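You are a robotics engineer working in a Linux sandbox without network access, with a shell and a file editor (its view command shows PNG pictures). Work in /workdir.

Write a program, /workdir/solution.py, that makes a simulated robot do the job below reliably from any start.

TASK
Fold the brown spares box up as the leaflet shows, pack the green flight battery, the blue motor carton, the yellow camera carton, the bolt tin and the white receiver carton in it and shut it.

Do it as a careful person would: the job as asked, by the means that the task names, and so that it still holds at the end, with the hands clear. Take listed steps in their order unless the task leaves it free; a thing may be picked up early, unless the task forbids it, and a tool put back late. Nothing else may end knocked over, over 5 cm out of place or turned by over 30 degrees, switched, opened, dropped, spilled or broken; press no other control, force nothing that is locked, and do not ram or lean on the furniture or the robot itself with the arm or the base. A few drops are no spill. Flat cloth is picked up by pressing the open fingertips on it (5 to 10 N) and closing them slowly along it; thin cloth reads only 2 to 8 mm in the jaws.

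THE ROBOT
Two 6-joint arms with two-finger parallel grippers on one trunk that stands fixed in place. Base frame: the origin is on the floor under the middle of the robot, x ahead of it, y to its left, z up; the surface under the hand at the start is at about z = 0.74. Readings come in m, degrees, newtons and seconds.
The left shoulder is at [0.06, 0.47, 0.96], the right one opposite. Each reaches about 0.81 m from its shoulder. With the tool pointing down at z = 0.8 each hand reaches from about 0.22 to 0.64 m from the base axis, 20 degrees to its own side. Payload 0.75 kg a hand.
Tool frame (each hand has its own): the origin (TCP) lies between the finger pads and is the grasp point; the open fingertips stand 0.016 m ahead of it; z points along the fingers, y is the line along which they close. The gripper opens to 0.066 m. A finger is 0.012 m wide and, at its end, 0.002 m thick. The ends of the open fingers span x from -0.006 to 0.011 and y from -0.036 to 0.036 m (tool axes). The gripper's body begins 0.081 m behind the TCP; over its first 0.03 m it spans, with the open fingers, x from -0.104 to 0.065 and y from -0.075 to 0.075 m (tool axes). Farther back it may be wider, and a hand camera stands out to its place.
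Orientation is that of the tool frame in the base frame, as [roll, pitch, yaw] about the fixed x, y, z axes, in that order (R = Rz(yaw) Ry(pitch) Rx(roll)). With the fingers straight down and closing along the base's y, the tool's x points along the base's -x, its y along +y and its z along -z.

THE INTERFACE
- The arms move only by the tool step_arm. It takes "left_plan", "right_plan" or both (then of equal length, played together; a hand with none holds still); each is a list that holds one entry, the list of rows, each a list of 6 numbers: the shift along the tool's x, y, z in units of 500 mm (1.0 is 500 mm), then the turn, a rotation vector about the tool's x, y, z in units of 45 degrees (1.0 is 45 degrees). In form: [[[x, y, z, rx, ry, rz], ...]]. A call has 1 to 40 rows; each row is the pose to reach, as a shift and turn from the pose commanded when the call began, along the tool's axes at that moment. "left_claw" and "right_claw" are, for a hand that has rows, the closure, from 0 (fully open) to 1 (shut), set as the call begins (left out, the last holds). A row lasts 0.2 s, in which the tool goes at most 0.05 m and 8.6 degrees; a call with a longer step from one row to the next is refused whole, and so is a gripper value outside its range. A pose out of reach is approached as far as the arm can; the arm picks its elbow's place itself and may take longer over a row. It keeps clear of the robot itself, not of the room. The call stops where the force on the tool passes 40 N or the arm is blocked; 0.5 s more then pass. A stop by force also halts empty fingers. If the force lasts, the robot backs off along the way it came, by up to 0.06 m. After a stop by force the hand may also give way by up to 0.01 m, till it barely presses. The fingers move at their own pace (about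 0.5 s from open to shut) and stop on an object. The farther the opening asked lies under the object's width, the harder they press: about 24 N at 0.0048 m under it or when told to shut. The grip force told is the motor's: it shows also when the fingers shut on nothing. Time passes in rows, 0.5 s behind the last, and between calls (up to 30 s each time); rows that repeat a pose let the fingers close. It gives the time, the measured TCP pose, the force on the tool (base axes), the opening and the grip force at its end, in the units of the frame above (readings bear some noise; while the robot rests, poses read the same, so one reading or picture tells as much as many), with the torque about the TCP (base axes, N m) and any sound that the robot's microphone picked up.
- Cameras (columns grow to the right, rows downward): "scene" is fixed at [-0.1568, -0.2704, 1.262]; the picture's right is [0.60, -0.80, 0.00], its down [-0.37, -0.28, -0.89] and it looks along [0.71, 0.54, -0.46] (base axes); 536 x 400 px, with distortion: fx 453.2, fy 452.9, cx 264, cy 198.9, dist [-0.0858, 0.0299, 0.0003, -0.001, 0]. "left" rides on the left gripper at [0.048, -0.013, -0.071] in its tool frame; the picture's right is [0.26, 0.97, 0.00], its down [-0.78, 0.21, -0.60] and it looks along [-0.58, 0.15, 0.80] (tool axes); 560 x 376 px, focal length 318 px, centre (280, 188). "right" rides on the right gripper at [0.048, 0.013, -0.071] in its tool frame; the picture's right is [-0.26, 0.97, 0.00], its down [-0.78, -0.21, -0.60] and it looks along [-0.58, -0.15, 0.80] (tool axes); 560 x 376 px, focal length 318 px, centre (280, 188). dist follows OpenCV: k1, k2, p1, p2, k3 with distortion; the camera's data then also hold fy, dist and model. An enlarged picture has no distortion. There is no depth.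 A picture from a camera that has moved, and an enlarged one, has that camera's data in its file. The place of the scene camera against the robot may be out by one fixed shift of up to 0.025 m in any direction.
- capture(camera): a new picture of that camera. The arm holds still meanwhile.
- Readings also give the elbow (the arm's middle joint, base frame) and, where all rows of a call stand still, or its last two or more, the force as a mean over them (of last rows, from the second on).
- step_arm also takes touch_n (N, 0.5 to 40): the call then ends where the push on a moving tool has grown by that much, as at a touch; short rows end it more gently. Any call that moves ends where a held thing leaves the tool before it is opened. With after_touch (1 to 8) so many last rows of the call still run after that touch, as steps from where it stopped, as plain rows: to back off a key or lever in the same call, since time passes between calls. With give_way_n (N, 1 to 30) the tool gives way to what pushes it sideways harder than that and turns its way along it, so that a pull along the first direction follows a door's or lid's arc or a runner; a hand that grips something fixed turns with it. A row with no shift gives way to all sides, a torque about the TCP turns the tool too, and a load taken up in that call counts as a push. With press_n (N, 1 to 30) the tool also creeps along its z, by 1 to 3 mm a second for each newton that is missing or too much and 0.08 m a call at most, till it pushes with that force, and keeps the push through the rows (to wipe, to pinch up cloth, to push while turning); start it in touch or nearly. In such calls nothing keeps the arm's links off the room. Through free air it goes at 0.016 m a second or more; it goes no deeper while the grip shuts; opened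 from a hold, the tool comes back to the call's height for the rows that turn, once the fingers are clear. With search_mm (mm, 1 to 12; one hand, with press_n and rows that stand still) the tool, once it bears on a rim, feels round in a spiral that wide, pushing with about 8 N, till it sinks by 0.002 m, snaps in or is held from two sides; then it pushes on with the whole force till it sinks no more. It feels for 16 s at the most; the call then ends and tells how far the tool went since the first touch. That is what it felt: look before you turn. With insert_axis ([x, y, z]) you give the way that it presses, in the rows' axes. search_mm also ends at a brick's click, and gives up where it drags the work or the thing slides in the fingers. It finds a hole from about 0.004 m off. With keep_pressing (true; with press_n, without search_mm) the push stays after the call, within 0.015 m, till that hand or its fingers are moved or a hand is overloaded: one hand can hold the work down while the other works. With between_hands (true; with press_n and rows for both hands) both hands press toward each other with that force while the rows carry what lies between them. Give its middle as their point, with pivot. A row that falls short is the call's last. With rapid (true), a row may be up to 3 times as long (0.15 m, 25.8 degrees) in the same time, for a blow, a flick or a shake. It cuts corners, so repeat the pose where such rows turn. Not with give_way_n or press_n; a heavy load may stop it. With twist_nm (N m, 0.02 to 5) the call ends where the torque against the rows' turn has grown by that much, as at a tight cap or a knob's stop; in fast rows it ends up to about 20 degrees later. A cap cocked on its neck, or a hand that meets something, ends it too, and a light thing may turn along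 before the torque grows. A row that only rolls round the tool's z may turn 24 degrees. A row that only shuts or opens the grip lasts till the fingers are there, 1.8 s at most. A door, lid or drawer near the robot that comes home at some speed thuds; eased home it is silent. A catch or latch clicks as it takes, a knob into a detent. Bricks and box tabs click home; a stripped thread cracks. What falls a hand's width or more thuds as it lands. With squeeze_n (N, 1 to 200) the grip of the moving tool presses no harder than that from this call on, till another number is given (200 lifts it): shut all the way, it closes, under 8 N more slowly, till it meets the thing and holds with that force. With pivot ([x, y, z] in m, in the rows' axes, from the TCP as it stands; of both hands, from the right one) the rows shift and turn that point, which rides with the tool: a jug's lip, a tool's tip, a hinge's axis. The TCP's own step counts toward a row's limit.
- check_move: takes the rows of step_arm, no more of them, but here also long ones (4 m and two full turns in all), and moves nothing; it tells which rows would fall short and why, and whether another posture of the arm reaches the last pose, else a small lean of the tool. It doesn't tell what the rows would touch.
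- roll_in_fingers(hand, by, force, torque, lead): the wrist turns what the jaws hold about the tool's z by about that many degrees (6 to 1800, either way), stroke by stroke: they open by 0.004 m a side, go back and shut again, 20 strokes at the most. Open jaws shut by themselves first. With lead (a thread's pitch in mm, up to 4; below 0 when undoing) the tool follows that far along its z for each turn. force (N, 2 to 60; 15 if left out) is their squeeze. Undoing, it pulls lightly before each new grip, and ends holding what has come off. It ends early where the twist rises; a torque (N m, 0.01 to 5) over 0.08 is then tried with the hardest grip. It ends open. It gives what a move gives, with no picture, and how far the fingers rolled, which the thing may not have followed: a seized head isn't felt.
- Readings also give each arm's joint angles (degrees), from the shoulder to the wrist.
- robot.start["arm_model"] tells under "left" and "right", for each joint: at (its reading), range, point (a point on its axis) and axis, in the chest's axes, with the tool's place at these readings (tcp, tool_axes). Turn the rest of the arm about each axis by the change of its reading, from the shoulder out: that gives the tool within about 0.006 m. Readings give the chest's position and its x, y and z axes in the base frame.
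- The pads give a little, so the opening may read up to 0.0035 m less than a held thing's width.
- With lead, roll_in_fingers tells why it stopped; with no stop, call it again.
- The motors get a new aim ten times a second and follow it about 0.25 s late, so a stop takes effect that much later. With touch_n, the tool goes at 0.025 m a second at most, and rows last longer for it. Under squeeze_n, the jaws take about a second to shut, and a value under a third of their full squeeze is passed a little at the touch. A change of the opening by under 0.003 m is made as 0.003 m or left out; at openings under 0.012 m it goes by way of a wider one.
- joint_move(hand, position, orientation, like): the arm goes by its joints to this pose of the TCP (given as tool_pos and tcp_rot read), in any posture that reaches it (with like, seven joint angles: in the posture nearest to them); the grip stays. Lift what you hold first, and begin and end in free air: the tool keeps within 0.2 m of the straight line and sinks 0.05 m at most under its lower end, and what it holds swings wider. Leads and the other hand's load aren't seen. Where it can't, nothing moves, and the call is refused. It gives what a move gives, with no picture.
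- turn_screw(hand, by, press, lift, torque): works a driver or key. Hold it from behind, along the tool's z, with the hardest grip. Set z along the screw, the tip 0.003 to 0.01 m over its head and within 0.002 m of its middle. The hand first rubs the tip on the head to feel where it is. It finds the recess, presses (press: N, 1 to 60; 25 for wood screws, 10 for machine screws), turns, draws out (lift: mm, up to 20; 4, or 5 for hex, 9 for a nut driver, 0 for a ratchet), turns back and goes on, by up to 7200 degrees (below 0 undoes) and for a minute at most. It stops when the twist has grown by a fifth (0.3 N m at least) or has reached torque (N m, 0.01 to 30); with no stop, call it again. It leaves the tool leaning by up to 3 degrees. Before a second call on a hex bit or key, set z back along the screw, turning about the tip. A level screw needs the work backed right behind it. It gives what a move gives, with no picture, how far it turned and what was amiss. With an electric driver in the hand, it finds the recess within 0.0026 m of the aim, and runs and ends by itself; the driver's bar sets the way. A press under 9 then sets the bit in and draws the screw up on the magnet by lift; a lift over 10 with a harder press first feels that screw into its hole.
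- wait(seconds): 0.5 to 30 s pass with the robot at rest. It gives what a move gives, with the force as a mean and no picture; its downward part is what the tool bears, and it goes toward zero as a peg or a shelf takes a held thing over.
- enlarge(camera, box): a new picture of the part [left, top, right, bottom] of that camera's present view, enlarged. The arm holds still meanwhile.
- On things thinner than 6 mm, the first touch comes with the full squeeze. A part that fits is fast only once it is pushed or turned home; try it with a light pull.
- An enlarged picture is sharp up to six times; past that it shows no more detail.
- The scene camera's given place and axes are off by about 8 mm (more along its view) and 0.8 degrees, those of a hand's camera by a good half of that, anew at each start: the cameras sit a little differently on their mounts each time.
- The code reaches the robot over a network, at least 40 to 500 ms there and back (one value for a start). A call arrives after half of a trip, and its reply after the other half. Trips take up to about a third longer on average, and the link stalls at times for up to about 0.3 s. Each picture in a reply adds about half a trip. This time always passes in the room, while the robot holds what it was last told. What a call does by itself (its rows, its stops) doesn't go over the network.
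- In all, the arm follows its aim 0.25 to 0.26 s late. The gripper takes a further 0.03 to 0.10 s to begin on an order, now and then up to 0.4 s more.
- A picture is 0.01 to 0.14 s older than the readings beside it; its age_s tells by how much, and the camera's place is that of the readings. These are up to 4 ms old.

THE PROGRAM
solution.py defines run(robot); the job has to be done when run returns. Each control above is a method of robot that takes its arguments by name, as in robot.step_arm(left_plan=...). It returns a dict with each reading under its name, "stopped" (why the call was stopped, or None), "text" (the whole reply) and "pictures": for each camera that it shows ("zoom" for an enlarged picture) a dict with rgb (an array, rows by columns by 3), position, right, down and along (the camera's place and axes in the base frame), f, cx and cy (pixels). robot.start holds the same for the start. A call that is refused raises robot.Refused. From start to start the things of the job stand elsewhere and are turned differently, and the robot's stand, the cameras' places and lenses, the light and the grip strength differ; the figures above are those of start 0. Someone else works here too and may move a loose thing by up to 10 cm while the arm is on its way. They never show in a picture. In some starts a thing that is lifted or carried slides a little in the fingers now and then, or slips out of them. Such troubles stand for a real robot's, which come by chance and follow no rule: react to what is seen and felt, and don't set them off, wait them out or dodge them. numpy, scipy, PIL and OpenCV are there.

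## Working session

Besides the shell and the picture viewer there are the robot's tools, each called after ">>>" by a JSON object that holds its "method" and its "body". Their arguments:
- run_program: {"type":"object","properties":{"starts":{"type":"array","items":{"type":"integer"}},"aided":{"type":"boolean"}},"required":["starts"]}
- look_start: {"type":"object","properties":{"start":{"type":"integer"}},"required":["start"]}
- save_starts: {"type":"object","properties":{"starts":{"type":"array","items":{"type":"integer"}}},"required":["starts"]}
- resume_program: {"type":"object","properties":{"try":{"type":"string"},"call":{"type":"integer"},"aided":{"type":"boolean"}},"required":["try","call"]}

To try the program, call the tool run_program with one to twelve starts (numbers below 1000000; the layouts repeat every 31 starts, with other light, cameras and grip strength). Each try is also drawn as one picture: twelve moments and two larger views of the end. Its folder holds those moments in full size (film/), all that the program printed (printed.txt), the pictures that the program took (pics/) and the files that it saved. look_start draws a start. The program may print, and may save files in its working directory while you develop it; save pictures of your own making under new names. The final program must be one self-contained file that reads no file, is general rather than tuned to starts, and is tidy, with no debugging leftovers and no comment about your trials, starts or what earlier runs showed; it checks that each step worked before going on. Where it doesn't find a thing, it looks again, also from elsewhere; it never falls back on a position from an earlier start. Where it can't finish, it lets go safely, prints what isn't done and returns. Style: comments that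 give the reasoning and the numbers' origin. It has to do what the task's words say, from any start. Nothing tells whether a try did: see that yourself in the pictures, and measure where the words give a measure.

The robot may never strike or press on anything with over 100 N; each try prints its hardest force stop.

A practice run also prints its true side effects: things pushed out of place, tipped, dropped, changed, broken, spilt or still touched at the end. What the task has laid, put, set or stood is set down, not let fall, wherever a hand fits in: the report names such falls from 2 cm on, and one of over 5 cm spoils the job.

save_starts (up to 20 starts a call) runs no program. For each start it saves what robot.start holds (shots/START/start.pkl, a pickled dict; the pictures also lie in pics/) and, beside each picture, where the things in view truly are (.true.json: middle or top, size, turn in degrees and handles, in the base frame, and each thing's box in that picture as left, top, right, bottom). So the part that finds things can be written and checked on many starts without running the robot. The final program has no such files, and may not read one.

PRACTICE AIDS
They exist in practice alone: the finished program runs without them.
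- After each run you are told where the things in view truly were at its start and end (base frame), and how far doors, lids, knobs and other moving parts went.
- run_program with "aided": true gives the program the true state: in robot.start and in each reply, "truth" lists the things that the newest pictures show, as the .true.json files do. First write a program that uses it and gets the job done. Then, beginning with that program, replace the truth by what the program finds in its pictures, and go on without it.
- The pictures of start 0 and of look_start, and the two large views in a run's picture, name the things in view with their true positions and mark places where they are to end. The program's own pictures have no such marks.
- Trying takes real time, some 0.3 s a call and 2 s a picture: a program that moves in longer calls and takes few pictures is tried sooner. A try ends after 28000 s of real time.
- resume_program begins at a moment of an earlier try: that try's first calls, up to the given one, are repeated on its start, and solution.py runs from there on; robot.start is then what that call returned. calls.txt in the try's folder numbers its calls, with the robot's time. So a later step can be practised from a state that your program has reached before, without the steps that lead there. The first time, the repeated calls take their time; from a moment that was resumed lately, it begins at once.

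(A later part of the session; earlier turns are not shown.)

```bash
cd /workdir && cat src/bench.py src/track.py
```

```text
from goods import *
# ---------------------------------------------------------------- the work place

PARK = np.radians([5, 0, 75, 0, 95, 0])  # hand high beside the work, clear of the other arm
TRUNK = Block(pose(), (0.36, 1.2, 0.93))  # the robot keeps its hands out of this (from check_move)


def ease(arm, poses):
    """The least margin of the joints over the poses; more than 20 degrees is of no use."""
    q, least = None, 20.0
    for T in poses:
        q = arm.solve(T, q)
        if q is None:
            return -180.0
        least = min(least, arm.margin(q))
    return least


def viewpoint(arm, eye, target, right):
    """The tool pose that puts the hand's camera at 'eye', with 'target' a little above the middle
    of its picture, where the fingers hide the least."""
    z = unit(target - eye)
    x = unit(right - z * np.dot(right, z))
    return pose(np.c_[x, np.cross(z, x), z] @ spin(0, np.radians(-8)), eye) @ inv(arm.mount)


class Bench:
    """What is known of the table, the box and the goods, and the free moves among them."""

    def __init__(self, rig):
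        self.rig, self.ground = rig, Ground(0.74)
        self.box, self.goods = None, {}
        self.vacated = []  # places on the board from which goods were taken

    def blocks(self, arm, but=None, alone=False):
        """The goods and the robot itself; 'alone', without the other hand, which can make room."""
        other = self.rig.other(arm).goal
        hand = [Block(other @ pose(p=(-0.02, 0, -0.2)), (0.17, 0.15, 0.14)), Block(other @ pose(p=(0, 0, -0.06)), (0.05, 0.1, 0.076))]
        return [TRUNK] + [t for name, t in self.goods.items() if name != but] + ([] if alone else hand)

    def panels(self):
        spans = {name: (p.outline.min(0), p.outline.max(0)) for name, p in PANELS.items()}
        return [Block(self.box.frame(name) @ pose(p=np.r_[(low + high) / 2, 0]), np.r_[high - low, CARD])
                for name, (low, high) in spans.items()]

    def room(self, poses, blocks, width=OPEN, spared=0.0):
        """How far the hand, but for the last 'spared' m of its fingers, keeps from all things at each
        pose. What is only known as a patch on the table is taken as 6.5 cm high, and as 30 cm at
        the back, where the leaflet stands."""
        skin = hand_points(width)
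        skin = skin[skin[:, 2] <= TIP[2] - spared]
        points = np.array([apply(T, skin) for T in poses])
        height = points[..., 2] - self.ground.height
        apart = np.maximum(self.ground.at(self.ground.to_tall, points), height - np.where(points[..., 0] > 0.66, 0.3, 0.065))
        over = height + 0.8 * np.maximum(skin[:, 2] + 0.01, 0)  # the tips may touch the table
        return np.min([apart, over] + [b.distance(points) for b in blocks], axis=(0, 2))

    def best(self, arm, options, what, width=OPEN):
        """Of the options (cost, poses, way) for work on the box, the way that leaves the joints
        the most margin and the hand 8 mm of room."""
        blocks, panels, top, way = self.blocks(arm), self.panels(), -np.inf, None
        for score, poses, this in sorted(((ease(arm, p) - cost, p, w) for cost, p, w in options), key=lambda o: -o[0]):
            if score <= top:
                break
            room = min(self.room(poses, blocks, width).min(), self.room(poses, panels, width, 0.075).min())
            score -= max(8 - room / MM, 0)
            if score > top:
                top, way = score, this
        if top < -25:
            raise Trouble(f"the {arm.side} hand finds no way to {what}")
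        return way, top

    def travel(self, arm, goal, width=None, carried=None):
        """A free move to a pose or to joint angles. It is straight in the joints but for the
        shoulder, which lifts the hand over what is in the way."""
        rig, blocks = self.rig, self.blocks(arm, carried) + self.panels()
        if arm.lost:
            rig.jump(arm, arm.q)
        start, end = arm.aim, arm.solve(goal) if np.ndim(goal) == 2 else goal
        if end is None:
            raise Trouble(f"the {arm.side} hand does not reach {goal[:3, 3].round(3)}")
        t = np.linspace(0, 1, 19)
        ways = []
        for lift in np.radians(range(0, 41, 5)):
            path = start + np.outer(t, end - start) - np.outer(np.minimum(6 * np.minimum(t, 1 - t), 1) * lift, np.eye(6)[1])
            rooms = self.room([arm.true(q) for q in path], blocks)
            wanted = np.minimum(0.05 if carried else 0.035, np.minimum(rooms[0] + 0.05 * t, rooms[-1] + 0.05 * (1 - t)) - 0.003)
            ways.append((min((rooms - wanted).min(), 0) - lift * MM, path))
            if np.all(rooms > wanted):
                break
        rig.swing(arm, *max(ways, key=lambda way: way[0])[1][[3, 15, 18]], width=width)

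    def withdraw(self, arm):
        """Let go where the hand is, and leave: first back along the fingers, then up."""
        arm.press, arm.pinning, arm.aim = 0.0, False, arm.q
        back = arm.now @ pose(p=-Z * 0.02)
        self.rig.move(arm, shifted(arm.now, Z * 3 * MM), width=min(arm.width + 0.014, OPEN), squeeze_n=200)
        for rise in (0.07, 0.04, 0.01):
            if ease(arm, [back, shifted(back, Z * rise)]) > -4:
                self.rig.move(arm, back, shifted(back, Z * rise), step=0.015)
                break

    def until(self, done, step, what, tries=3):
        """Repeat a step until the check says that it has worked."""
        for _ in range(tries):
            try:
                step()
            except Trouble as trouble:
                print(f"{what}: {trouble}")
                for arm in self.rig.arms:
                    if not arm.pinning and arm.now[2, 3] < self.ground.height + 0.14:
                        self.withdraw(arm)
            if done():
                return
        raise Trouble(f"could not {what}")

    def view(self, arm, target, slant=(0, 0, 0), distance=0.24):
        """A picture of this point, from above or, as 'slant' has it, from one side."""
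        options = []
        for aside in [np.zeros(3)] + [rot(Z, a) @ X * r for a in range(0, 360, 45) for r in (0.25, 0.55, 0.9)]:
            for roll in range(0, 360, 30):
                T = viewpoint(arm, target + distance * unit(Z + slant + aside), target, rot(Z, roll) @ X)
                q = arm.solve(T)
                if arm.margin(q) > 3 and q[4] > 0.4:
                    options.append((np.linalg.norm((q - arm.aim) * [2, 2, 1, 1, 1, 0.7]) + 5 * np.linalg.norm(aside), T))
        blocks = self.blocks(arm) + self.panels()
        for _, T in sorted(options, key=lambda option: option[0]):
            if self.room([T], blocks)[0] > 0.025:
                self.travel(arm, T, OPEN)
                return self.rig.look(arm)
        raise Trouble(f"the {arm.side} hand finds no view of {target.round(2)}")

    def track(self, point=(0, 0, 0), loose=None, slant=(0, 0, 0), spread=(0.22, 0.22, 0), or_else=()):
        """Look at this point of the box (mm, its axes) from two sides and bring its model up to date;
        'or_else' are other angles that it may have. Where the pictures do not bear the model out,
        look again from farther off and other sides."""
        arm, loose = self.rig.left, loose or {}
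        for turn, distance in ((0, 0.32), (90, 0.4), (0, 0.32), (45, 0.4), (90, 0.32), (135, 0.4), (45, 0.32)):
            target = apply(self.box.place, np.array(point) * MM)
            slants = [self.box.place[:3, :3] @ (slant + k * rot(Z, turn) @ spread) for k in (-1, 1)]
            slants.sort(key=lambda s: -np.dot(s, arm.now[:3, 3] - target))
            shots = [self.view(arm, target, s, distance) for s in slants]
            share, box = max((refit(self.box.bent(angles), shots, loose) for angles in ({}, *or_else)), key=lambda fit: fit[0])
            if share < 0.85:  # it may have been pushed or moved
                angles = (box if or_else else self.box).angle
                places = [shifted(self.box.place, rot(Z, a) @ X * 0.02) for a in range(0, 360, 90)]
                fits = [refit(Box(place, angles), shots, loose) for place in places + [self.ground.find(Box(places[0], angles), shots)[0]]]
                share, box = max([(share + 0.03, box)] + fits, key=lambda fit: fit[0])
            if share > 0.65:
                jump, self.box = gap(box.place, self.box.place)[0], box
                if distance < 0.35 and jump < 0.05:
                    return self.box.angle
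        raise Trouble("the box is not to be seen as expected")

    def nearer(self, point):
        """The arm that looks after this part of the table; the other one makes room."""
        arm = self.rig.right if point[1] < 0.03 else self.rig.left
        self.make_room(arm, point)
        return arm

    def make_room(self, arm, point):
        other = self.rig.other(arm)
        if abs(other.now[1, 3] - point[1]) < 0.3:
            self.travel(other, PARK)

    def without_twin(self, shot, name):
        """The picture without the other thing of the same paint, which might run into this one."""
        twins = [thing.corners() for other, thing in self.goods.items() if other != name and GOODS[other][1] == GOODS[name][1]]
        return shot | {"open": shot["open"] * (1 - cv2.dilate(painted(shot, twins), np.ones((5, 5))))}

    def sight(self, arm, name, point):
        """Look straight down at this point. If the thing lies there, on any of its faces, note how."""
        shot = self.without_twin(self.view(arm, np.r_[point[:2], self.ground.height + 0.025], distance=0.2), name)
        size = np.array(GOODS[name][0]) * MM
        fits = [spot(shot, name, size, self.ground.height, point, 0.05)]
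        if fits[0][0] < 0.88:
            for order in ([0, 2, 1], [1, 2, 0]):
                share, thing = spot(shot, name, size[order], self.ground.height, point, 0.05)
                fits.append((share - 0.05, thing))
        share, thing = max(fits, key=lambda fit: fit[0])
        if share > 0.72:
            self.goods[name] = thing
        return share > 0.72

    def seek(self, names):
        """Look for these goods: where they were last seen, then all over the table, from the right on.
        What looks like one of them from afar gets a close look."""
        missing = list(names)
        stations = [self.goods[name].place[:2, 3] for name in names if name in self.goods]
        stations += [(x, y) for y in (-0.18, -0.33, 0.0, 0.18, 0.36, 0.54) for x in (0.37, 0.53)]
        for station in stations:
            arm = self.nearer(station)
            shot = self.view(arm, np.r_[station, self.ground.height], distance=0.3)
            self.ground.add(shot, self.box)
            for name in list(missing):
                share, thing = spot(shot, name, np.array(GOODS[name][0]) * MM, self.ground.height, station, 0.16)
                if share > 0.35 and thing.place[0, 3] < 0.67 and self.sight(arm, name, thing.place[:3, 3]):
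                    missing.remove(name)
            if not missing:
                return
        raise Trouble(f"the {' and the '.join(missing)} could not be found")
from box import *
# ---------------------------------------------------------------- finding the box

def colours(shot):
    """Brightness as a share of the table's, brownness beyond the table's, and tint (how far green
    lies under the mean of red and blue). The table is what is grey and not dark."""
    if "colours" not in shot:
        rgb = cv2.GaussianBlur(shot["rgb"].astype(np.float32), (3, 3), 0)
        light = rgb.sum(2)
        brown, tint = (rgb @ np.float32([[1, 1], [0, -2], [-1, 1]]) / (light[..., None] + 60)).transpose(2, 0, 1)
        grey = (np.abs(brown - 0.01) < 0.07) & (np.abs(tint) < 0.04) & (light > 200) & (shot["open"] > 0)
        level = np.percentile(brown[grey], 35) if grey.any() else 0.0
        grey &= np.abs(brown - level) < 0.02
        shot["colours"] = light / (np.median(light[grey]) if grey.any() else 350.0), brown - np.float32(level), tint
    return shot["colours"]


def evidence(shot):
    """+1 where a picture shows card or wood, -1 where it shows something grey like the table, 0 at
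    the robot and at all that has a colour. Under any lamp card is 0.13 browner than the table."""
    if "evidence" not in shot:
        light, brown, tint = colours(shot)
        known = (light > np.where(brown > 0.06, 0.25, 0.5)) & (np.abs(tint + 0.01) < 0.06) & (np.abs(brown - 0.08) < 0.14)
        shot["evidence"] = np.float32(np.clip((brown - 0.06) / 0.03, -1, 1) * known * shot["open"])
    return shot["evidence"]


class Ground:
    """The table from above, in cells of 5 mm."""

    CELL = 5 * MM
    LOW = np.array([0.1, -0.7])
    SHAPE = (160, 320)
    EDGE = 0.32  # the table's near edge lies before this x, wherever the robot stands

    def __init__(self, height):
        self.height = height
        self.points = np.dstack([np.indices(self.SHAPE).transpose(1, 2, 0) * self.CELL + self.LOW,
                                 np.full(self.SHAPE, height)])
        self.votes = np.zeros(self.SHAPE + (3,), np.float32)  # seen at all, as table, as wood

    def drape(self, shot, image):
        """An image of this camera, laid on the table; 0 where the camera does not look."""
        points = apply(inv(shot["pose"]), self.points)
        uv = pixels(shot, points)
        seen = in_view(shot, uv) & (points[..., 2] > 0.6 * np.linalg.norm(points, axis=2))
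        return (sample(image, uv).T * seen.T).T

    def find(self, box, shots, near=None):
        """Slide and turn the box's outline over the pictures. Returns its best place and the
        share of the outline and of a grey rim round it that fits there."""
        seen = np.float32(np.clip(sum(self.drape(s, evidence(s)) for s in shots), -1, 1))
        headings, allowed = np.radians(range(0, 360, 3)), 1
        if near is not None:
            headings = heading_of(near) + np.radians(range(-9, 10, 3))
            allowed = np.linalg.norm(self.points - near[:3, 3], axis=2) < 0.09
        slabs, found = Box(np.eye(4), box.angle).slabs(), []
        for heading in headings:
            inside = np.zeros((161, 161), np.uint8)
            for slab in slabs:
                cells = (slab @ spin(2, heading).T)[:, 1::-1] / self.CELL + 80
                cv2.fillConvexPoly(inside, cv2.convexHull(np.int32(cells * 16)), 1, shift=4)
            rim = np.ones((11, 11))
            stencil = (2 * np.float32(inside) - cv2.dilate(inside, rim)) * (1 - 0.7 * np.float32(cv2.erode(inside, rim)))
            fits = cv2.filter2D(seen, -1, stencil / np.abs(stencil).sum(), borderType=cv2.BORDER_CONSTANT) * allowed
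            found.append((fits.max(), heading, np.unravel_index(fits.argmax(), fits.shape)))
        share, heading, cell = max(found)
        return pose(spin(2, heading), self.points[cell]), share

    def add(self, shot, box):
        """Count what a picture shows of each cell; the box hides what lies behind it."""
        light, brown, tint = colours(shot)
        grey = (np.abs(brown) < 0.035) & (np.abs(tint) < 0.035) & (np.abs(light - 0.95) < 0.42)
        shown = shot["open"] * (1 - cv2.dilate(painted(shot, box.slabs()), np.ones((7, 7))))
        self.votes += self.drape(shot, np.float32(np.dstack([shown, shown * grey, shown * (evidence(shot) > 0.5)])))

    def clear(self, box):
        """Under the box and just round it there is nothing else."""
        under = np.zeros(self.SHAPE, np.uint8)
        for slab in box.slabs():
            cv2.fillConvexPoly(under, cv2.convexHull(np.int32((slab[:, :2] - self.LOW)[:, ::-1] / self.CELL + 0.5)), 1)
        self.votes[cv2.dilate(under, np.ones((5, 5))) > 0] = 99, 99, 0

    def update(self, goods=()):
        """How far each cell lies from all that is on the table ('to_things'), and from all but the
        goods and the board that they stand on ('to_tall'). What was not seen counts as a thing."""
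        seen, grey, wood = self.votes.transpose(2, 0, 1)
        x = self.points[..., 0]
        bare = (grey > 0.45 * seen + 0.1) | (x < self.EDGE)
        under = np.zeros(self.SHAPE, bool)
        for thing in goods:
            under |= thing.distance(self.points) < 0.025
        parts = cv2.connectedComponents(np.uint8((wood > 0.45 * seen + 0.1) | under))[1]
        self.board = np.isin(parts, parts[under]) & ~bare

        def distance(free):
            things = cv2.morphologyEx(np.uint8(~free), cv2.MORPH_OPEN, np.ones((3, 3)))
            return (cv2.distanceTransform(1 - things, cv2.DIST_L2, 5) - cv2.distanceTransform(things, cv2.DIST_L2, 5)) * self.CELL

        self.to_things, self.to_tall = distance(bare), distance(bare | self.board)

    def at(self, cells, points):
        i = np.clip(np.rint((points[..., :2] - self.LOW) / self.CELL).astype(int), 0, np.array(self.SHAPE) - 1)
        return cells[i[..., 0], i[..., 1]]


def outline_edges(box, shot, reach):
    """For each panel, the edges that the camera sees against the table. Of a cut edge's two
    corners, that one counts whose one face is turned to the camera and the other away."""
    cover, found, expected = np.float32(painted(shot, box.slabs())), {}, 0
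    for name, panel in PANELS.items():
        view = inv(shot["pose"]) @ box.frame(name)
        eye, outward = inv(view)[:3, 3], np.cross(panel.along, Z)
        upper = (eye[2] > CARD / 2) != (((eye - panel.rim) * outward).sum(1) > 0)
        points, outward = panel.rim + np.outer(upper, Z) * CARD, outward + np.outer(2 * upper - 1, Z)
        uv, n = normals(shot, view, points, panel.along, outward)
        beyond = uv[:, None] + np.array([2.5, 6])[:, None] * n[:, None]
        free = (sample(cover, beyond).sum(1) == 0) & in_view(shot, uv, 8) & (apply(view, points)[:, 2] > 0.05)
        free &= sample(shot["open"], beyond).all(1)
        if free.any():
            found[name] = card_edges(shot, view, points[free], panel.along[free], outward[free], reach)
            expected += (sample(evidence(shot), beyond[free])[:, 1] != 0).sum()
    return found, expected


def refit(box, shots, loose):
    """Fit the box's place and the creases {name: (least, most)} to pictures; all other bent creases
    may give a little. Returns the share of its outline that the pictures bear out, and the box."""
    names, known = [name for name in PANELS if name in loose or box.angle[name]], box.angle
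    views = [inv(shot["pose"]) for shot in shots]
    for reach in (26, 13, 6, 3):
        if reach in (26, 6):
            for name, (least, most) in loose.items():
                trials = [box.bent({name: a}) for a in np.arange(least, most + 1, 3.0)]
                box = max(trials, key=lambda b: sum(np.vdot(np.float32(painted(s, b.slabs())), evidence(s)) for s in shots)
                          - 3 * abs(b.angle[name] - box.angle[name]))
        found = [outline_edges(box, shot, reach) for shot in shots]
        prior = np.array([(box if name in loose else Box(box.place, known)).angle[name] for name in names])
        doubt = np.array([8 if name in loose else 1 for name in names])  # degrees, for the cost of a pixel

        def moved(x):
            return Box(box.place @ on_table(x[0] * 0.01, x[1] * 0.01, x[2] * 0.07, 0), known | dict(zip(names, prior + doubt * x[3:])))

        def offsets(b):
            return np.concatenate([[]] + [e.misfit(view @ b.frame(name)) for view, (edges, _) in zip(views, found)
                                          for name, e in edges.items()])

        def misfit(x):
            scale = max(0.7, reach / 6)
            off = offsets(moved(x)) / scale
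            return np.r_[x, scale * np.sign(off) * np.sqrt(np.log1p(off ** 2))]

        box = moved(least_squares(misfit, np.zeros(3 + len(names)), max_nfev=8, ftol=1e-3).x)
    return (np.abs(offsets(box)) < 1.6).sum() / max(sum(expected for _, expected in found), 60), box
```

```bash
cd /workdir && cat src/arm.py; cat exp/e44.py; cat exp/e47.py
```

```text
from kin import *
from lens import *
# ---------------------------------------------------------------- the arms

class Trouble(Exception):
    """A step did not work."""


class Stopped(Trouble):
    """The robot ended a move by itself."""


class Slipped(Stopped):
    """What the fingers held has left them."""


# The fingers as the scene camera shows them (tool axes, m): each ends in an edge 10 mm wide and
# 1.3 mm thick, 16 mm ahead of the TCP. From there back the inner face falls away by 0.095, the
# outer face by 0.43, and the two narrow sides by 0.2 (+x) and 0.35 (-x).
TIP = np.array([3.6, 0, 16]) * MM
OPEN = 66 * MM


def finger(k, width=OPEN):
    """The middle of the inner edge of the fingertip on the side k (+1 or -1) of the tool's y."""
    return TIP + [0, k * width / 2, 0]


@lru_cache
def hand_points(width):
    """Points on the hand's skin (tool axes), about 7 mm apart on the fingers, which come first."""
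    points = []
    for k in (-1, 1):
        for d in range(0, 85, 7):
            inner, outer = width / MM / 2 + 0.095 * d, width / MM / 2 + min(1.3 + 0.43 * d, 30)
            xs = np.linspace(max(-1.4 - 0.35 * d, -28), 8.6 + 0.2 * d, 2 + d // 14)
            points += [(x, k * y, 16 - d) for x in xs for y in (inner, outer)]
    # the jaws' rail, the camera, its bracket on the other side, and the wrist
    for xs, half, z in (((-22, 22), 77, -74), ((48, 65), 35, -62), ((-104, -80, -55), 25, -94), ((-35, 35), 35, -170)):
        points += [(x, y, z - dz) for x in xs for y in np.linspace(-half, half, 7) for dz in (0, 30)]
    return np.array(points) * MM


def claw_for(width):
    return float(np.clip(1 - width / OPEN, 0, 1))


def tool(point, at, along, across):
    """Tool pose with its own 'point' at 'at', the fingers along 'along', y near 'across'."""
    z = unit(along)
    y = unit(across - z * np.dot(across, z))
    R = np.c_[np.cross(y, z), y, z]
    return pose(R, at - R @ point)


class Arm:
    """One arm, driven by where its fingers truly are.

    A joint comes to rest short of its command by its friction and its sag, both measured from
    commands and readings in free air, so every row is sent that much farther. The zero errors
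    of the joints and the camera's seat are found anew at each start (see calibrate)."""

    FRICTION = np.radians([0.13, 1.0, 0.36, 0.08, 0.16, 0.15])
    SAG = np.radians([0, 2.88, 1.45, 2.4, 2.0, 0])  # per metre of level lever
    STIFFNESS = np.array([170, 195, 300, 75, 135, 10.0])  # N m per radian
    press, press_at = 0.0, TIP  # newtons with which this point of the tool bears down
    drag = np.zeros(3)  # how hard it pulls along the table meanwhile, as a share of that
    pinning = False  # it holds the blank down while the other hand works
    lost = False  # after a stop the commanded pose is known to some millimetres only

    def __init__(self, side, start):
        self.side = side
        self.chain = Chain(side, start)
        self.zero = np.zeros(6)   # true joint angles less the readings
        self.seat = np.eye(4)     # true tool frame in the frame that the joints give
        self.read(start)
        self.told_mount = inv(self.reading) @ camera_pose(start["pictures"][side])
        self.mount = self.told_mount
        self.command = self.reading
        self.aim = self.q         # joint angles last aimed at
        self.slack = np.zeros(6)  # where each joint stands in its friction band, -1 to 1
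        self.drift = np.zeros(3)  # what the command has to lie beside the model's

    def read(self, reply):
        R = Rot.from_euler("xyz", reply[self.side + "_tcp_rot"], degrees=True).as_matrix()
        self.reading = pose(R, reply[self.side + "_tool_pos"])
        coarse = np.radians(np.delete(reply[self.side + "_joint angles"], 2))
        fine = self.chain.inverse(self.reading, coarse)
        self.q = fine if fine is not None and np.abs(fine - coarse).max() < 0.03 else coarse
        self.width = reply[self.side + "_gripper_width"]
        self.force = np.array(reply[self.side + "_ft_force"])

    def true(self, q):
        return self.chain.forward(q + self.zero) @ self.seat

    @property
    def now(self):
        return self.true(self.q)

    @property
    def goal(self):
        return self.true(self.aim)

    def solve(self, T, near=None):
        q = self.chain.inverse(T @ inv(self.seat), near)
        return None if q is None else q - self.zero

    def margin(self, q):
        """How many degrees q keeps from the joints' ends, a straight elbow (11.3) and the
        wrist's singular posture; below 0 it should not be used."""
        if q is None:
            return -180.0
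        low, high = self.chain.limits.T
        return np.degrees(min((q - low).min() - 0.07, (high - q).min() - 0.07, q[2] - 0.40, q[4] - 0.14))

    def sag(self, q):
        T, axes, points = self.chain.links(q)
        loads = np.array([points[3]] * 3 + [T[:3, 3]] * 3)
        return self.SAG * (np.cross(loads - points, Z) * axes).sum(1)

    def lean(self, q):
        """How far each joint is to be sent beyond q for the hand to bear down."""
        T, axes, points = self.chain.links(q)
        force = self.press * (self.drag - Z)
        return np.cross(axes, apply(T, self.press_at) - points) @ force / self.STIFFNESS

    def lead(self, q, slack):
        """How far each joint is to be sent ahead for its friction. The shoulder's grows with the
        arm's weight on it; where the hand bears down, the table carries much of that."""
        wrist = self.chain.links(q)[2][3] - self.chain.shoulder
        lead = self.FRICTION * slack
        lead[1] *= (0.33 + 1.8 * np.hypot(*wrist[:2])) * (1 - min(self.press / 17, 1) * (0.7 if slack[1] < 0 else 0.2))
        return lead

    def rows(self, path, loaded):
        """Commands for a path of joint angles. Under load the reading lags on purpose, so the
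        path goes on from the last aim; in free air it goes on from the reading."""
        last, slack, out = self.aim if loaded else self.q, self.slack, []
        for q in path:
            slack = np.clip(slack + (q - last) / np.radians(0.1), -1, 1)
            sent = q + self.sag(q) + self.lean(q) + self.lead(q, slack)
            T = self.chain.forward(np.clip(sent, *(self.chain.limits.T + [[0.015], [-0.015]])))
            out.append((shifted(T, self.drift), q, slack))
            last = q
        return out


class Rig:
    """The robot with both its arms."""

    ROW, TURN = 0.048, 8.3  # the most that a row may go, m and degrees

    def __init__(self, robot):
        self.robot = robot
        self.left, self.right = self.arms = [Arm(s, robot.start) for s in ("left", "right")]
        self.text = ""

    def other(self, arm):
        return self.left if arm is self.right else self.right

    def call(self, name, **args):
        try:
            reply = getattr(self.robot, name)(**args)
        except self.robot.Refused as refusal:
            raise Trouble(f"the robot refused a move: {refusal}") from None
        if "left_tool_pos" in reply:
            for arm in self.arms:
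                arm.read(reply)
            self.text += reply["text"]
        return reply

    def jump(self, arm, q):
        """Go by the joints, in free air. It also makes the commanded pose known exactly."""
        T = arm.chain.forward(q + arm.sag(q))
        self.call("joint_move", hand=arm.side, position=T[:3, 3].tolist(),
                  orientation=Rot.from_matrix(T[:3, :3]).as_euler("xyz", degrees=True).tolist(),
                  like=np.insert(np.degrees(q), 2, 0).tolist())
        arm.command, arm.aim, arm.drift, arm.lost = T, q, np.zeros(3), False
        arm.slack = np.clip((q - arm.q) / arm.FRICTION, -1, 1)

    def play(self, paths, width=None, loaded=False, rest=1, **options):
        """Send {arm: joint angles for each row}."""
        n = max(len(p) for p in paths.values()) + rest
        plans = {a: a.rows(list(p) + [p[-1]] * (n - len(p)), loaded) for a, p in paths.items()}
        steps = {a: [] for a in plans}
        for i in range(n):  # split the rows that the friction's lead has made too long
            before = {a: plans[a][i - 1][0] if i else a.command for a in plans}
            parts = max(int(max(np.divide(gap(before[a], plans[a][i][0]), (self.ROW, self.TURN)))) + 1
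                        for a in plans)
            for a in plans:
                T, q, slack = plans[a][i]
                steps[a] += [(blend(before[a], T, (k + 1) / parts), q, slack) for k in range(parts)]
        for a, w in (width or {}).items():
            options[a.side + "_claw"] = claw_for(w)
        for first in range(0, len(next(iter(steps.values()))), 40):
            args = dict(options)
            for a in steps:
                moves = [inv(a.command) @ s[0] for s in steps[a][first:first + 40]]
                args[a.side + "_plan"] = [[np.r_[D[:3, 3] / 0.5, np.degrees(rotvec(D[:3, :3])) / 45].tolist()
                                           for D in moves]]
            reply = self.call("step_arm", **args)
            stopped = reply["stopped"] or ("out of reach" in reply["text"] and "a pose was out of reach")
            if stopped:  # both hands' commands are now their measured poses
                for a in self.arms:
                    a.command, a.aim = a.chain.forward(a.q + a.sag(a.q)), a.q
                    a.slack, a.lost = np.zeros(6), True
                for a in self.arms:
                    if a.pinning and a not in paths:
                        self.play({a: [a.aim]}, loaded=True, rest=0)
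                    else:
                        a.press, a.pinning = 0.0, False
                raise (Slipped if "left the tool" in stopped else Stopped)(stopped)
            for a in steps:
                a.command, a.aim, a.slack = steps[a][first:first + 40][-1]

    def trace(self, arm, poses, step=0.01, about=TIP):
        """Joint angles along straight lines through the poses, 'step' m (or 300 degrees
        for each metre of it) a row."""
        T, q, path = arm.goal, arm.aim, []
        for goal in poses:
            d = np.linalg.norm(apply(goal, about) - apply(T, about))
            n = int(max(d / step, gap(T, goal)[1] / min(7.0, 500 * step))) + 1
            for k in range(n):
                q = arm.solve(blend(T, goal, (k + 1) / n, about), q)
                if q is None:
                    raise Trouble(f"the {arm.side} hand does not reach {goal[:3, 3].round(3)}")
                path.append(q)
            T = goal
        return path

    def move(self, arm, *poses, step=0.01, about=TIP, width=None, **options):
        return self.play({arm: self.trace(arm, poses, step, about)},
                         None if width is None else {arm: width}, **options)

    def swing(self, arm, *stations, width=None):
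        """A free move through these joint angles, straight in the joints, 33 mm a row at the most."""
        fine = np.vstack([np.linspace(a, b, 9)[:-1] for a, b in zip((arm.aim,) + stations, stations)] + [stations[-1]])
        poses = [arm.true(q) for q in fine]
        rows = np.cumsum([0] + [max(np.divide(gap(a, b), (0.033, 7.2))) + 1e-6 for a, b in zip(poses, poses[1:])])
        marks = np.linspace(0, rows[-1], int(rows[-1]) + 2)[1:]
        self.play({arm: np.array([np.interp(marks, rows, joint) for joint in fine.T]).T}, None if width is None else {arm: width})
        if gap(arm.now, arm.goal)[0] > 0.012:
            self.jump(arm, arm.aim)
        if gap(arm.now, arm.goal)[0] > 0.025:
            arm.aim, arm.lost = arm.q, True
            raise Trouble(f"the {arm.side} hand did not get where it was sent")

    def settle(self, arm, within=1 * MM, about=TIP, tries=4):
        """In free air, bring the reading to the aim; returns what is left."""
        for i in range(tries + 1):
            off = apply(arm.goal, about) - apply(arm.now, about)
            if np.linalg.norm(off) < within or i == tries:
                return off
            arm.drift = np.clip(arm.drift + 0.6 * off, -0.02, 0.02)
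            self.play({arm: [arm.aim]})

    def grip(self, arm, width, rows=3, **options):
        return self.play({arm: [arm.aim] * rows}, {arm: width}, loaded=True, rest=0, **options)

    def look(self, arm=None):
        """A picture of a hand's camera, with the joint angles at which it was taken, or of the
        scene camera. "open" is 0 where the hand's own fingers may be."""
        name = arm.side if arm else "scene"
        shot = dict(self.call("capture", camera=name)["pictures"][name])
        shot["pose"], shot["open"] = camera_pose(shot), np.ones(shot["rgb"].shape[:2], np.uint8)
        if arm:
            q = arm.chain.inverse(shot["pose"] @ inv(arm.told_mount), arm.q)
            shot["q"] = arm.q if q is None else q
            shot["pose"] = arm.true(shot["q"]) @ arm.mount
            points = hand_points(OPEN)
            fingers = [apply(arm.true(shot["q"]), points[(k * points[:, 1] > 0) & (points[:, 2] > -0.06)]) for k in (-1, 1)]
            shot["open"] -= cv2.dilate(painted(shot, fingers), np.ones((13, 13)))
        return shot


def camera_pose(shot):
    U, _, V = np.linalg.svd(np.c_[shot["right"], shot["down"], shot["along"]])
    return pose(U @ V, shot["position"])
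from dev import *
@guarded
def run(robot):
    bench=begin(robot); survey(bench); save_map(bench); checkpoint('cal',bench)
    def rating(name):
        try: return stance(bench,name,ROCKING,(0,25,-25))[1]
        except Trouble: return -99
    first,second=sorted(('left side','right side'),key=lambda n:-rating(n))
    crease(bench,first); checkpoint('s1',bench)
    slide(bench,first,.33,[(x,-235) for x in (-70,0,70)]+[(-165,0),(165,0)],second)
    crease(bench,second); checkpoint('s2',bench)
    for n in ('left front ear','right front ear'): fold_ear(bench,n)
    crease(bench,'inner wall'); checkpoint('i',bench)
    pin(bench); raise_front(bench); bench.track((0,-70,0),{'front wall':(0,100),'inner wall':(30,110)}); checkpoint('u',bench)
    say(roll_over(bench)); bench.track((0,-70,0),{'front wall':(30,100)}); say(angles()); checkpoint('f',bench)
    for n in ('left back ear','right back ear'): fold_ear(bench,n)
    unpin(bench); checkpoint('b',bench)
    for n in ('right lid wing','left lid wing','lid flap'):
        slide(bench,'front wall',.42,[(-60,-140),(60,-140),(-155,245),(155,245),(0,385)],n); crease(bench,n)
    checkpoint('w',bench)
from dev import *
@guarded
def run(robot):
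    bench=resume(robot,'079_*/ck_i.pkl')
    pin(bench); raise_front(bench); bench.track((0,-70,0),{'front wall':(0,100),'wall top':(30,110)}); checkpoint('u',bench)
    ok=roll_over(bench); say(ok,angles()); bench.track((0,-70,0),{'front wall':(30,100)});  checkpoint('f',bench)
    if not ok: return
    for n in ('left back ear','right back ear'): fold_ear(bench,n)
    unpin(bench); checkpoint('b',bench)
    for n in ('right lid wing','left lid wing','lid flap'):
        slide(bench,'front wall',.42,[(-60,-140),(60,-140),(-155,245),(155,245),(0,385)],n); crease(bench,n)
    checkpoint('w',bench)
```

```bash
cd /workdir && cat src/pack.py src/survey.py; sed -n 1,30p src/goods.py; cat b; cat build.py; cat lg
```

```text
from fold import *
# ---------------------------------------------------------------- packing

# Where the goods go (mm, the box's axes): two rows that leave room for the open fingers, which
# close along y, and 12 mm or more for the wings and the flap. The two bright things lie apart.
SPOTS = dict(zip(GOODS, ((30, -35), (-46, -28), (-2, 38), (55, 31), (-57, 40))))
SPARE = 16 * MM  # by so much the jaws open wider than a thing


def spot_of(box, name):
    return apply(box.place, np.r_[np.array(SPOTS[name]) * MM, CARD])


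def clasp(thing, foot, heading, lean):
    """The tool pose that holds the thing's upper 17 mm when it stands on 'foot'. The jaws close at
    right angles to 'heading', and the hand leans about their line, so that they stay on its faces."""
    R = spin(2, heading)
    return tool(TIP, foot + Z * max(thing.size[2] - 17 * MM, 7 * MM), R @ spin(1, np.radians(lean)) @ -Z, R @ Y)


def comfort(bench, arm, T, width, blocks):
    """0 for a grip that leaves the joints 8 degrees and the hand 6 mm; a millimetre less counts as 3 degrees."""
    score = min(ease(arm, [shifted(T, Z * 0.06), T]) - 8, 0)
    if score > -20:
        score += 3 * min(bench.room([T, shifted(T, Z * 0.03)], blocks, min(width + SPARE, OPEN)).min() / MM - 6, 0)
    return score


def best_carry(bench, arm, name, thing, ends):
    """This arm's best way to take the thing to one of the ends (score, foot, heading of the grip):
    its score, the arm, the tool's first and last pose, and the width that it holds."""
    blocks, found = bench.blocks(arm, name, alone=True) + bench.panels(), []
    turns = range(0, 360, 30 if is_round(name, thing.size) else 90)

    def best(places, lean, width):
        poses = [(score, clasp(thing, foot, heading, lean)) for score, foot, heading in places]
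        return max(((score + comfort(bench, arm, T, width, blocks), T) for score, T in poses), key=lambda way: way[0])

    for width in {side for side in thing.size[:2] if side < 54 * MM}:
        starts = [(0, thing.place[:3, 3], heading_of(thing.place) + np.radians(turn))
                  for turn in turns if thing.size[int(turn % 180 != 90)] == width]
        for lean in range(-40, 41, 10):
            (first, start), (last, end) = best(starts, lean, width), best(ends, lean, width)
            found.append((first + last - abs(lean) / 10 - width / 0.03, arm, start, end, width))
    return max(found, key=lambda way: way[0])


def relays(bench, name):
    """Free places between the arms, where the right hand can leave a thing for the left one: on the
    bare table, or where another has stood. The best reached come first."""
    ground, radius = bench.ground, np.hypot(*bench.goods[name].size[:2]) / 2
    blocks = bench.blocks(bench.rig.left, name, alone=True) + bench.panels()
    feet = [np.array([x, y, ground.height]) for x in np.arange(0.36, 0.5, 0.03) for y in np.arange(-0.15, 0.16, 0.025)]
    feet = [foot for foot in feet if ground.at(ground.to_things, foot) > radius] + bench.vacated
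    feet = [foot for foot in feet if min(block.distance(foot) for block in blocks) > radius + 0.018]
    return sorted(feet, key=lambda foot: foot[0] + 1.5 * abs(foot[1]))[:8]


def next_carry(bench, name):
    """Only the left hand reaches into the box. Where it reaches the thing badly, the right one helps;
    it leaves the gripped width along x, so that both hands can lean toward it."""
    (left, right), thing = bench.rig.arms, bench.goods[name]
    inside = [(0, spot_of(bench.box, name), heading_of(bench.box.place) + turn) for turn in (0, np.pi)]
    ways = [best_carry(bench, left, name, thing, inside)]
    if ways[0][0] < -8 and (feet := relays(bench, name)):
        onward = [best_carry(bench, left, name, Block(pose(spin(2, np.pi / 2), foot), thing.size), inside)[0] for foot in feet]
        ways.append(best_carry(bench, right, name, thing, [(score, foot, k * np.pi / 2) for score, foot in zip(onward, feet) for k in (-1, 1)]))
    score, *way = max(ways, key=lambda way: way[0])
    if score < -45:
        raise Trouble(f"no hand finds a grip on the {name}")
    return way


def pick_up(bench, name, arm, T, width):
    """Take the thing at the pose T, if a last look shows that it is still there."""
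    rig, thing = bench.rig, bench.goods[name]
    bench.travel(arm, shifted(T, Z * 0.06), OPEN)
    rig.move(arm, shifted(T, Z * 0.036), step=0.015)
    rig.settle(arm, 1.5 * MM, tries=2)
    share, place = match(bench.without_twin(rig.look(arm), name), name, thing.size, thing.place[2, 3], thing.place[:3, 3],
                         0.02, 2 * MM, [heading_of(thing.place)])
    if share < 0.25 or gap(place, thing.place)[0] > 0.011:
        raise Trouble("it is no longer where it was")
    rig.move(arm, T, step=0.007, width=min(width + SPARE, OPEN), squeeze_n=200)
    if arm.now[2, 3] > T[2, 3] + 6 * MM:
        raise Trouble("a finger has met something")
    rig.grip(arm, 0, rows=5, squeeze_n=18)
    if abs(arm.width - width + 1 * MM) > 4.5 * MM:
        raise Trouble("it is not between the jaws as planned")
    rig.move(arm, shifted(T, Z * 0.07), step=0.02, rest=0)


def put_down(bench, name, arm, T, width):
    """Set the thing down at the pose T. It may have slid lower in the jaws and then stands sooner,
    but not by as much as another thing or a wall is high."""
    rig = bench.rig
    bench.travel(arm, shifted(T, Z * 0.085), carried=name)
    if arm.width < width - 8 * MM:
        raise Slipped("it has left the jaws")
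    rig.move(arm, shifted(T, Z * 0.032), step=0.018)
    rig.settle(arm, 1.5 * MM, tries=1)
    for height in (14, 5, -1):
        rig.move(arm, shifted(T, Z * height * MM), step=0.006, loaded=True)
        left = arm.now[2, 3] - T[2, 3]
        if left > (height + 5) * MM:
            break
    if left > 17 * MM:
        rig.move(arm, shifted(T, Z * 0.085), step=0.02)
        raise Trouble("something is in its way")
    rig.grip(arm, min(width + 12 * MM, OPEN), rows=2, squeeze_n=200)
    rig.move(arm, shifted(T, Z * 0.075), step=0.02, rest=0)


def carry(bench, name):
    """Take the thing one leg on. True if it was set down in the box."""
    arm = next_carry(bench, name)[0]
    bench.make_room(arm, bench.goods[name].place[:3, 3])
    if not bench.sight(arm, name, bench.goods[name].place[:3, 3]):
        bench.seek([name])
    arm, start, end, width = next_carry(bench, name)
    thing = bench.goods[name]
    bench.make_room(arm, np.minimum(start[:3, 3], end[:3, 3]) if arm is bench.rig.left else end[:3, 3])
    pick_up(bench, name, arm, start, width)
    if thing.place[2, 3] > bench.ground.height and bench.ground.at(bench.ground.board, thing.place[:3, 3]):
        bench.vacated.append(thing.place[:3, 3])
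    try:
        put_down(bench, name, arm, end, width)
    except Slipped:
        thing.place = pose(p=np.r_[arm.now[:2, 3], bench.ground.height])
        raise
    except Trouble:
        put_down(bench, name, arm, start, width)
        raise
    thing.place = end @ inv(start) @ thing.place
    return arm is bench.rig.left


def pack(bench):
    """Put the goods in the box, the nearest first. One that has slipped and fallen in is taken up
    again and set in its place."""
    packed = set()

    def lies_well(name):
        spot = spot_of(bench.box, name)
        return bench.sight(bench.rig.left, name, spot) and np.linalg.norm(bench.goods[name].place[:2, 3] - spot[:2]) < 0.016

    def go():
        if carry(bench, name):
            bench.track()
            if lies_well(name):
                packed.add(name)

    for name in sorted(GOODS, key=lambda name: bench.goods[name].place[0, 3]):
        bench.until(lambda: name in packed, go, f"pack the {name}", 9)
from bench import *
# ---------------------------------------------------------------- looking round

def survey_poses(arm, blank, seed, count=7):
    """Views of the blank that lie far apart in the joints, so that each zero error shows."""
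    rng, found = np.random.default_rng(seed), []
    rim = apply(blank, rim_points(OUTLINE)[0])
    for _ in range(1500):
        target = apply(blank, [0, rng.uniform(-0.05, 0.22), 0])
        eye = target + rng.uniform([-0.2, -0.35, 0.2], [0.1, 0.35, 0.34])
        T = viewpoint(arm, eye, target, rot(Z, rng.uniform(0, 360)) @ X)
        q = arm.solve(T)
        if (arm.margin(q) > 8 and abs(q[3]) < 1.2 and T[2, 2] < -0.55 and T[2, 3] > blank[2, 3] + 0.13
                and 0.29 < T[0, 3] < 0.52 and apply(T, [-0.11, 0, -0.1])[0] < 0.6):
            p = apply(inv(T @ arm.mount), rim)
            # The fingers hide the picture's lower corners.
            clear = (p[:, 2] > 0) & (np.abs(p[:, 0]) < 0.8 * p[:, 2]) & (np.abs(p[:, 1]) < 0.55 * p[:, 2])
            clear &= (p[:, 1] < -0.2 * p[:, 2]) | (np.abs(p[:, 0]) < 0.35 * p[:, 2])
            found.append((clear.sum(), q))
    found = [q for _, q in sorted(found, key=lambda f: -f[0])[:max(2 * count, len(found) // 2)]]
    chosen = found[:1]
    while len(chosen) < min(count, len(found)):
        chosen.append(max(found, key=lambda q: min(np.linalg.norm((q - c) * [2, 2, 1, 1.5, 1.5, 0.7]) for c in chosen)))
    return sorted(chosen, key=lambda q: q[5])


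def survey(bench):
    """Find the blank, calibrate both arms on it, find the goods and map the table."""
    rig, flat, ground = bench.rig, Box(np.eye(4)), bench.ground
    for arm in rig.arms:
        rig.jump(arm, PARK)
    blank, share = ground.find(flat, [rig.look()])
    for attempt in range(3):
        if attempt or share < 0.4:  # look for it with the hands' cameras
            shots = []
            for arm in rig.arms:
                for turn in (-25, 15, 50):
                    rig.swing(arm, PARK + np.radians([turn, -10, 0, 0, -25, 0]), width=OPEN)
                    shots.append(rig.look(arm))
                rig.swing(arm, PARK)
            blank = ground.find(flat, shots)[0]
        shots = {arm: [] for arm in rig.arms}
        for arm in rig.arms:
            for q in survey_poses(arm, blank, attempt):
                rig.swing(arm, q, width=OPEN)
                shot = rig.look(arm)
                shots[arm].append(shot | {"blank": ground.find(flat, [shot], blank)[0]})
            rig.swing(arm, PARK)
        blank, counts, misfit = calibrate(shots, blank)
        if min(counts.values()) >= 4 and misfit < 1.3:
            break
        for arm in rig.arms:
            arm.zero, arm.seat, arm.mount = np.zeros(6), np.eye(4), arm.told_mount
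    else:
        raise Trouble("the flat box was not found")
    bench.box, bench.ground = Box(blank), Ground(blank[2, 3])
    for arm in rig.arms:
        for shot in shots[arm]:
            bench.ground.add(shot | {"pose": arm.true(shot["q"]) @ arm.mount}, bench.box)
    bench.ground.clear(bench.box)
    bench.ground.update()
    bench.seek(GOODS)
    bench.ground.update(bench.goods.values())
    bench.travel(rig.right, PARK)
from track import *
# ---------------------------------------------------------------- finding the goods

class Block:
    """Something box-shaped that stands on its 'place'."""

    def __init__(self, place, size):
        self.place, self.size = place, np.array(size, float)

    def corners(self):
        return apply(self.place, np.array([(x, y, z) for x in (-0.5, 0.5) for y in (-0.5, 0.5) for z in (0, 1)]) * self.size)

    def distance(self, points):
        d = np.abs(apply(inv(self.place), points) - self.size * Z / 2) - self.size / 2
        return np.linalg.norm(np.maximum(d, 0), axis=-1) + np.minimum(d.max(-1), 0)


# Length, width and height (mm) as pictures show them, and the paint: the range of its hue (degrees)
# and its least saturation; None for white or bare metal.
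TIN = "bolt tin"
GOODS = {
    "green flight battery": ((75, 34, 29), (95, 158, 0.22)),
    "blue motor carton": ((44, 44, 27), (205, 248, 0.42)),
    "yellow camera carton": ((50, 36, 26), (42, 68, 0.53)),
    TIN: ((45, 45, 20), None),
    "white receiver carton": ((42, 30, 20), None),
}
BOARD = 6 * MM  # thickness of the wooden board that they come on


#!/bin/bash
cd /workdir; python3 build.py $(cat parts.txt) exp/dev.py "$@"; python3 -c "import ast;ast.parse(open('solution.py').read())"
import sys,re
# usage: build.py part1.py part2.py ... -> solution.py
out=[]
for f in sys.argv[1:]:
    t=open(f).read()
    t=re.sub(r'(?m)^from \w+ import \*.*\n','',t)
    out.append(t)
open('/workdir/solution.py','w').write('\n\n'.join(out))
#!/bin/bash
# lg run start [from] [to]
sed 's/np.float64//g; s/  */ /g; s/stopped in //; s/the force on the tool passed its limit at//; s/(the readings.*//' /workdir/runs/$1_start$2/log.txt | cut -c1-${W:-150} | sed -n "${3:-1},${4:-\$}p"
```

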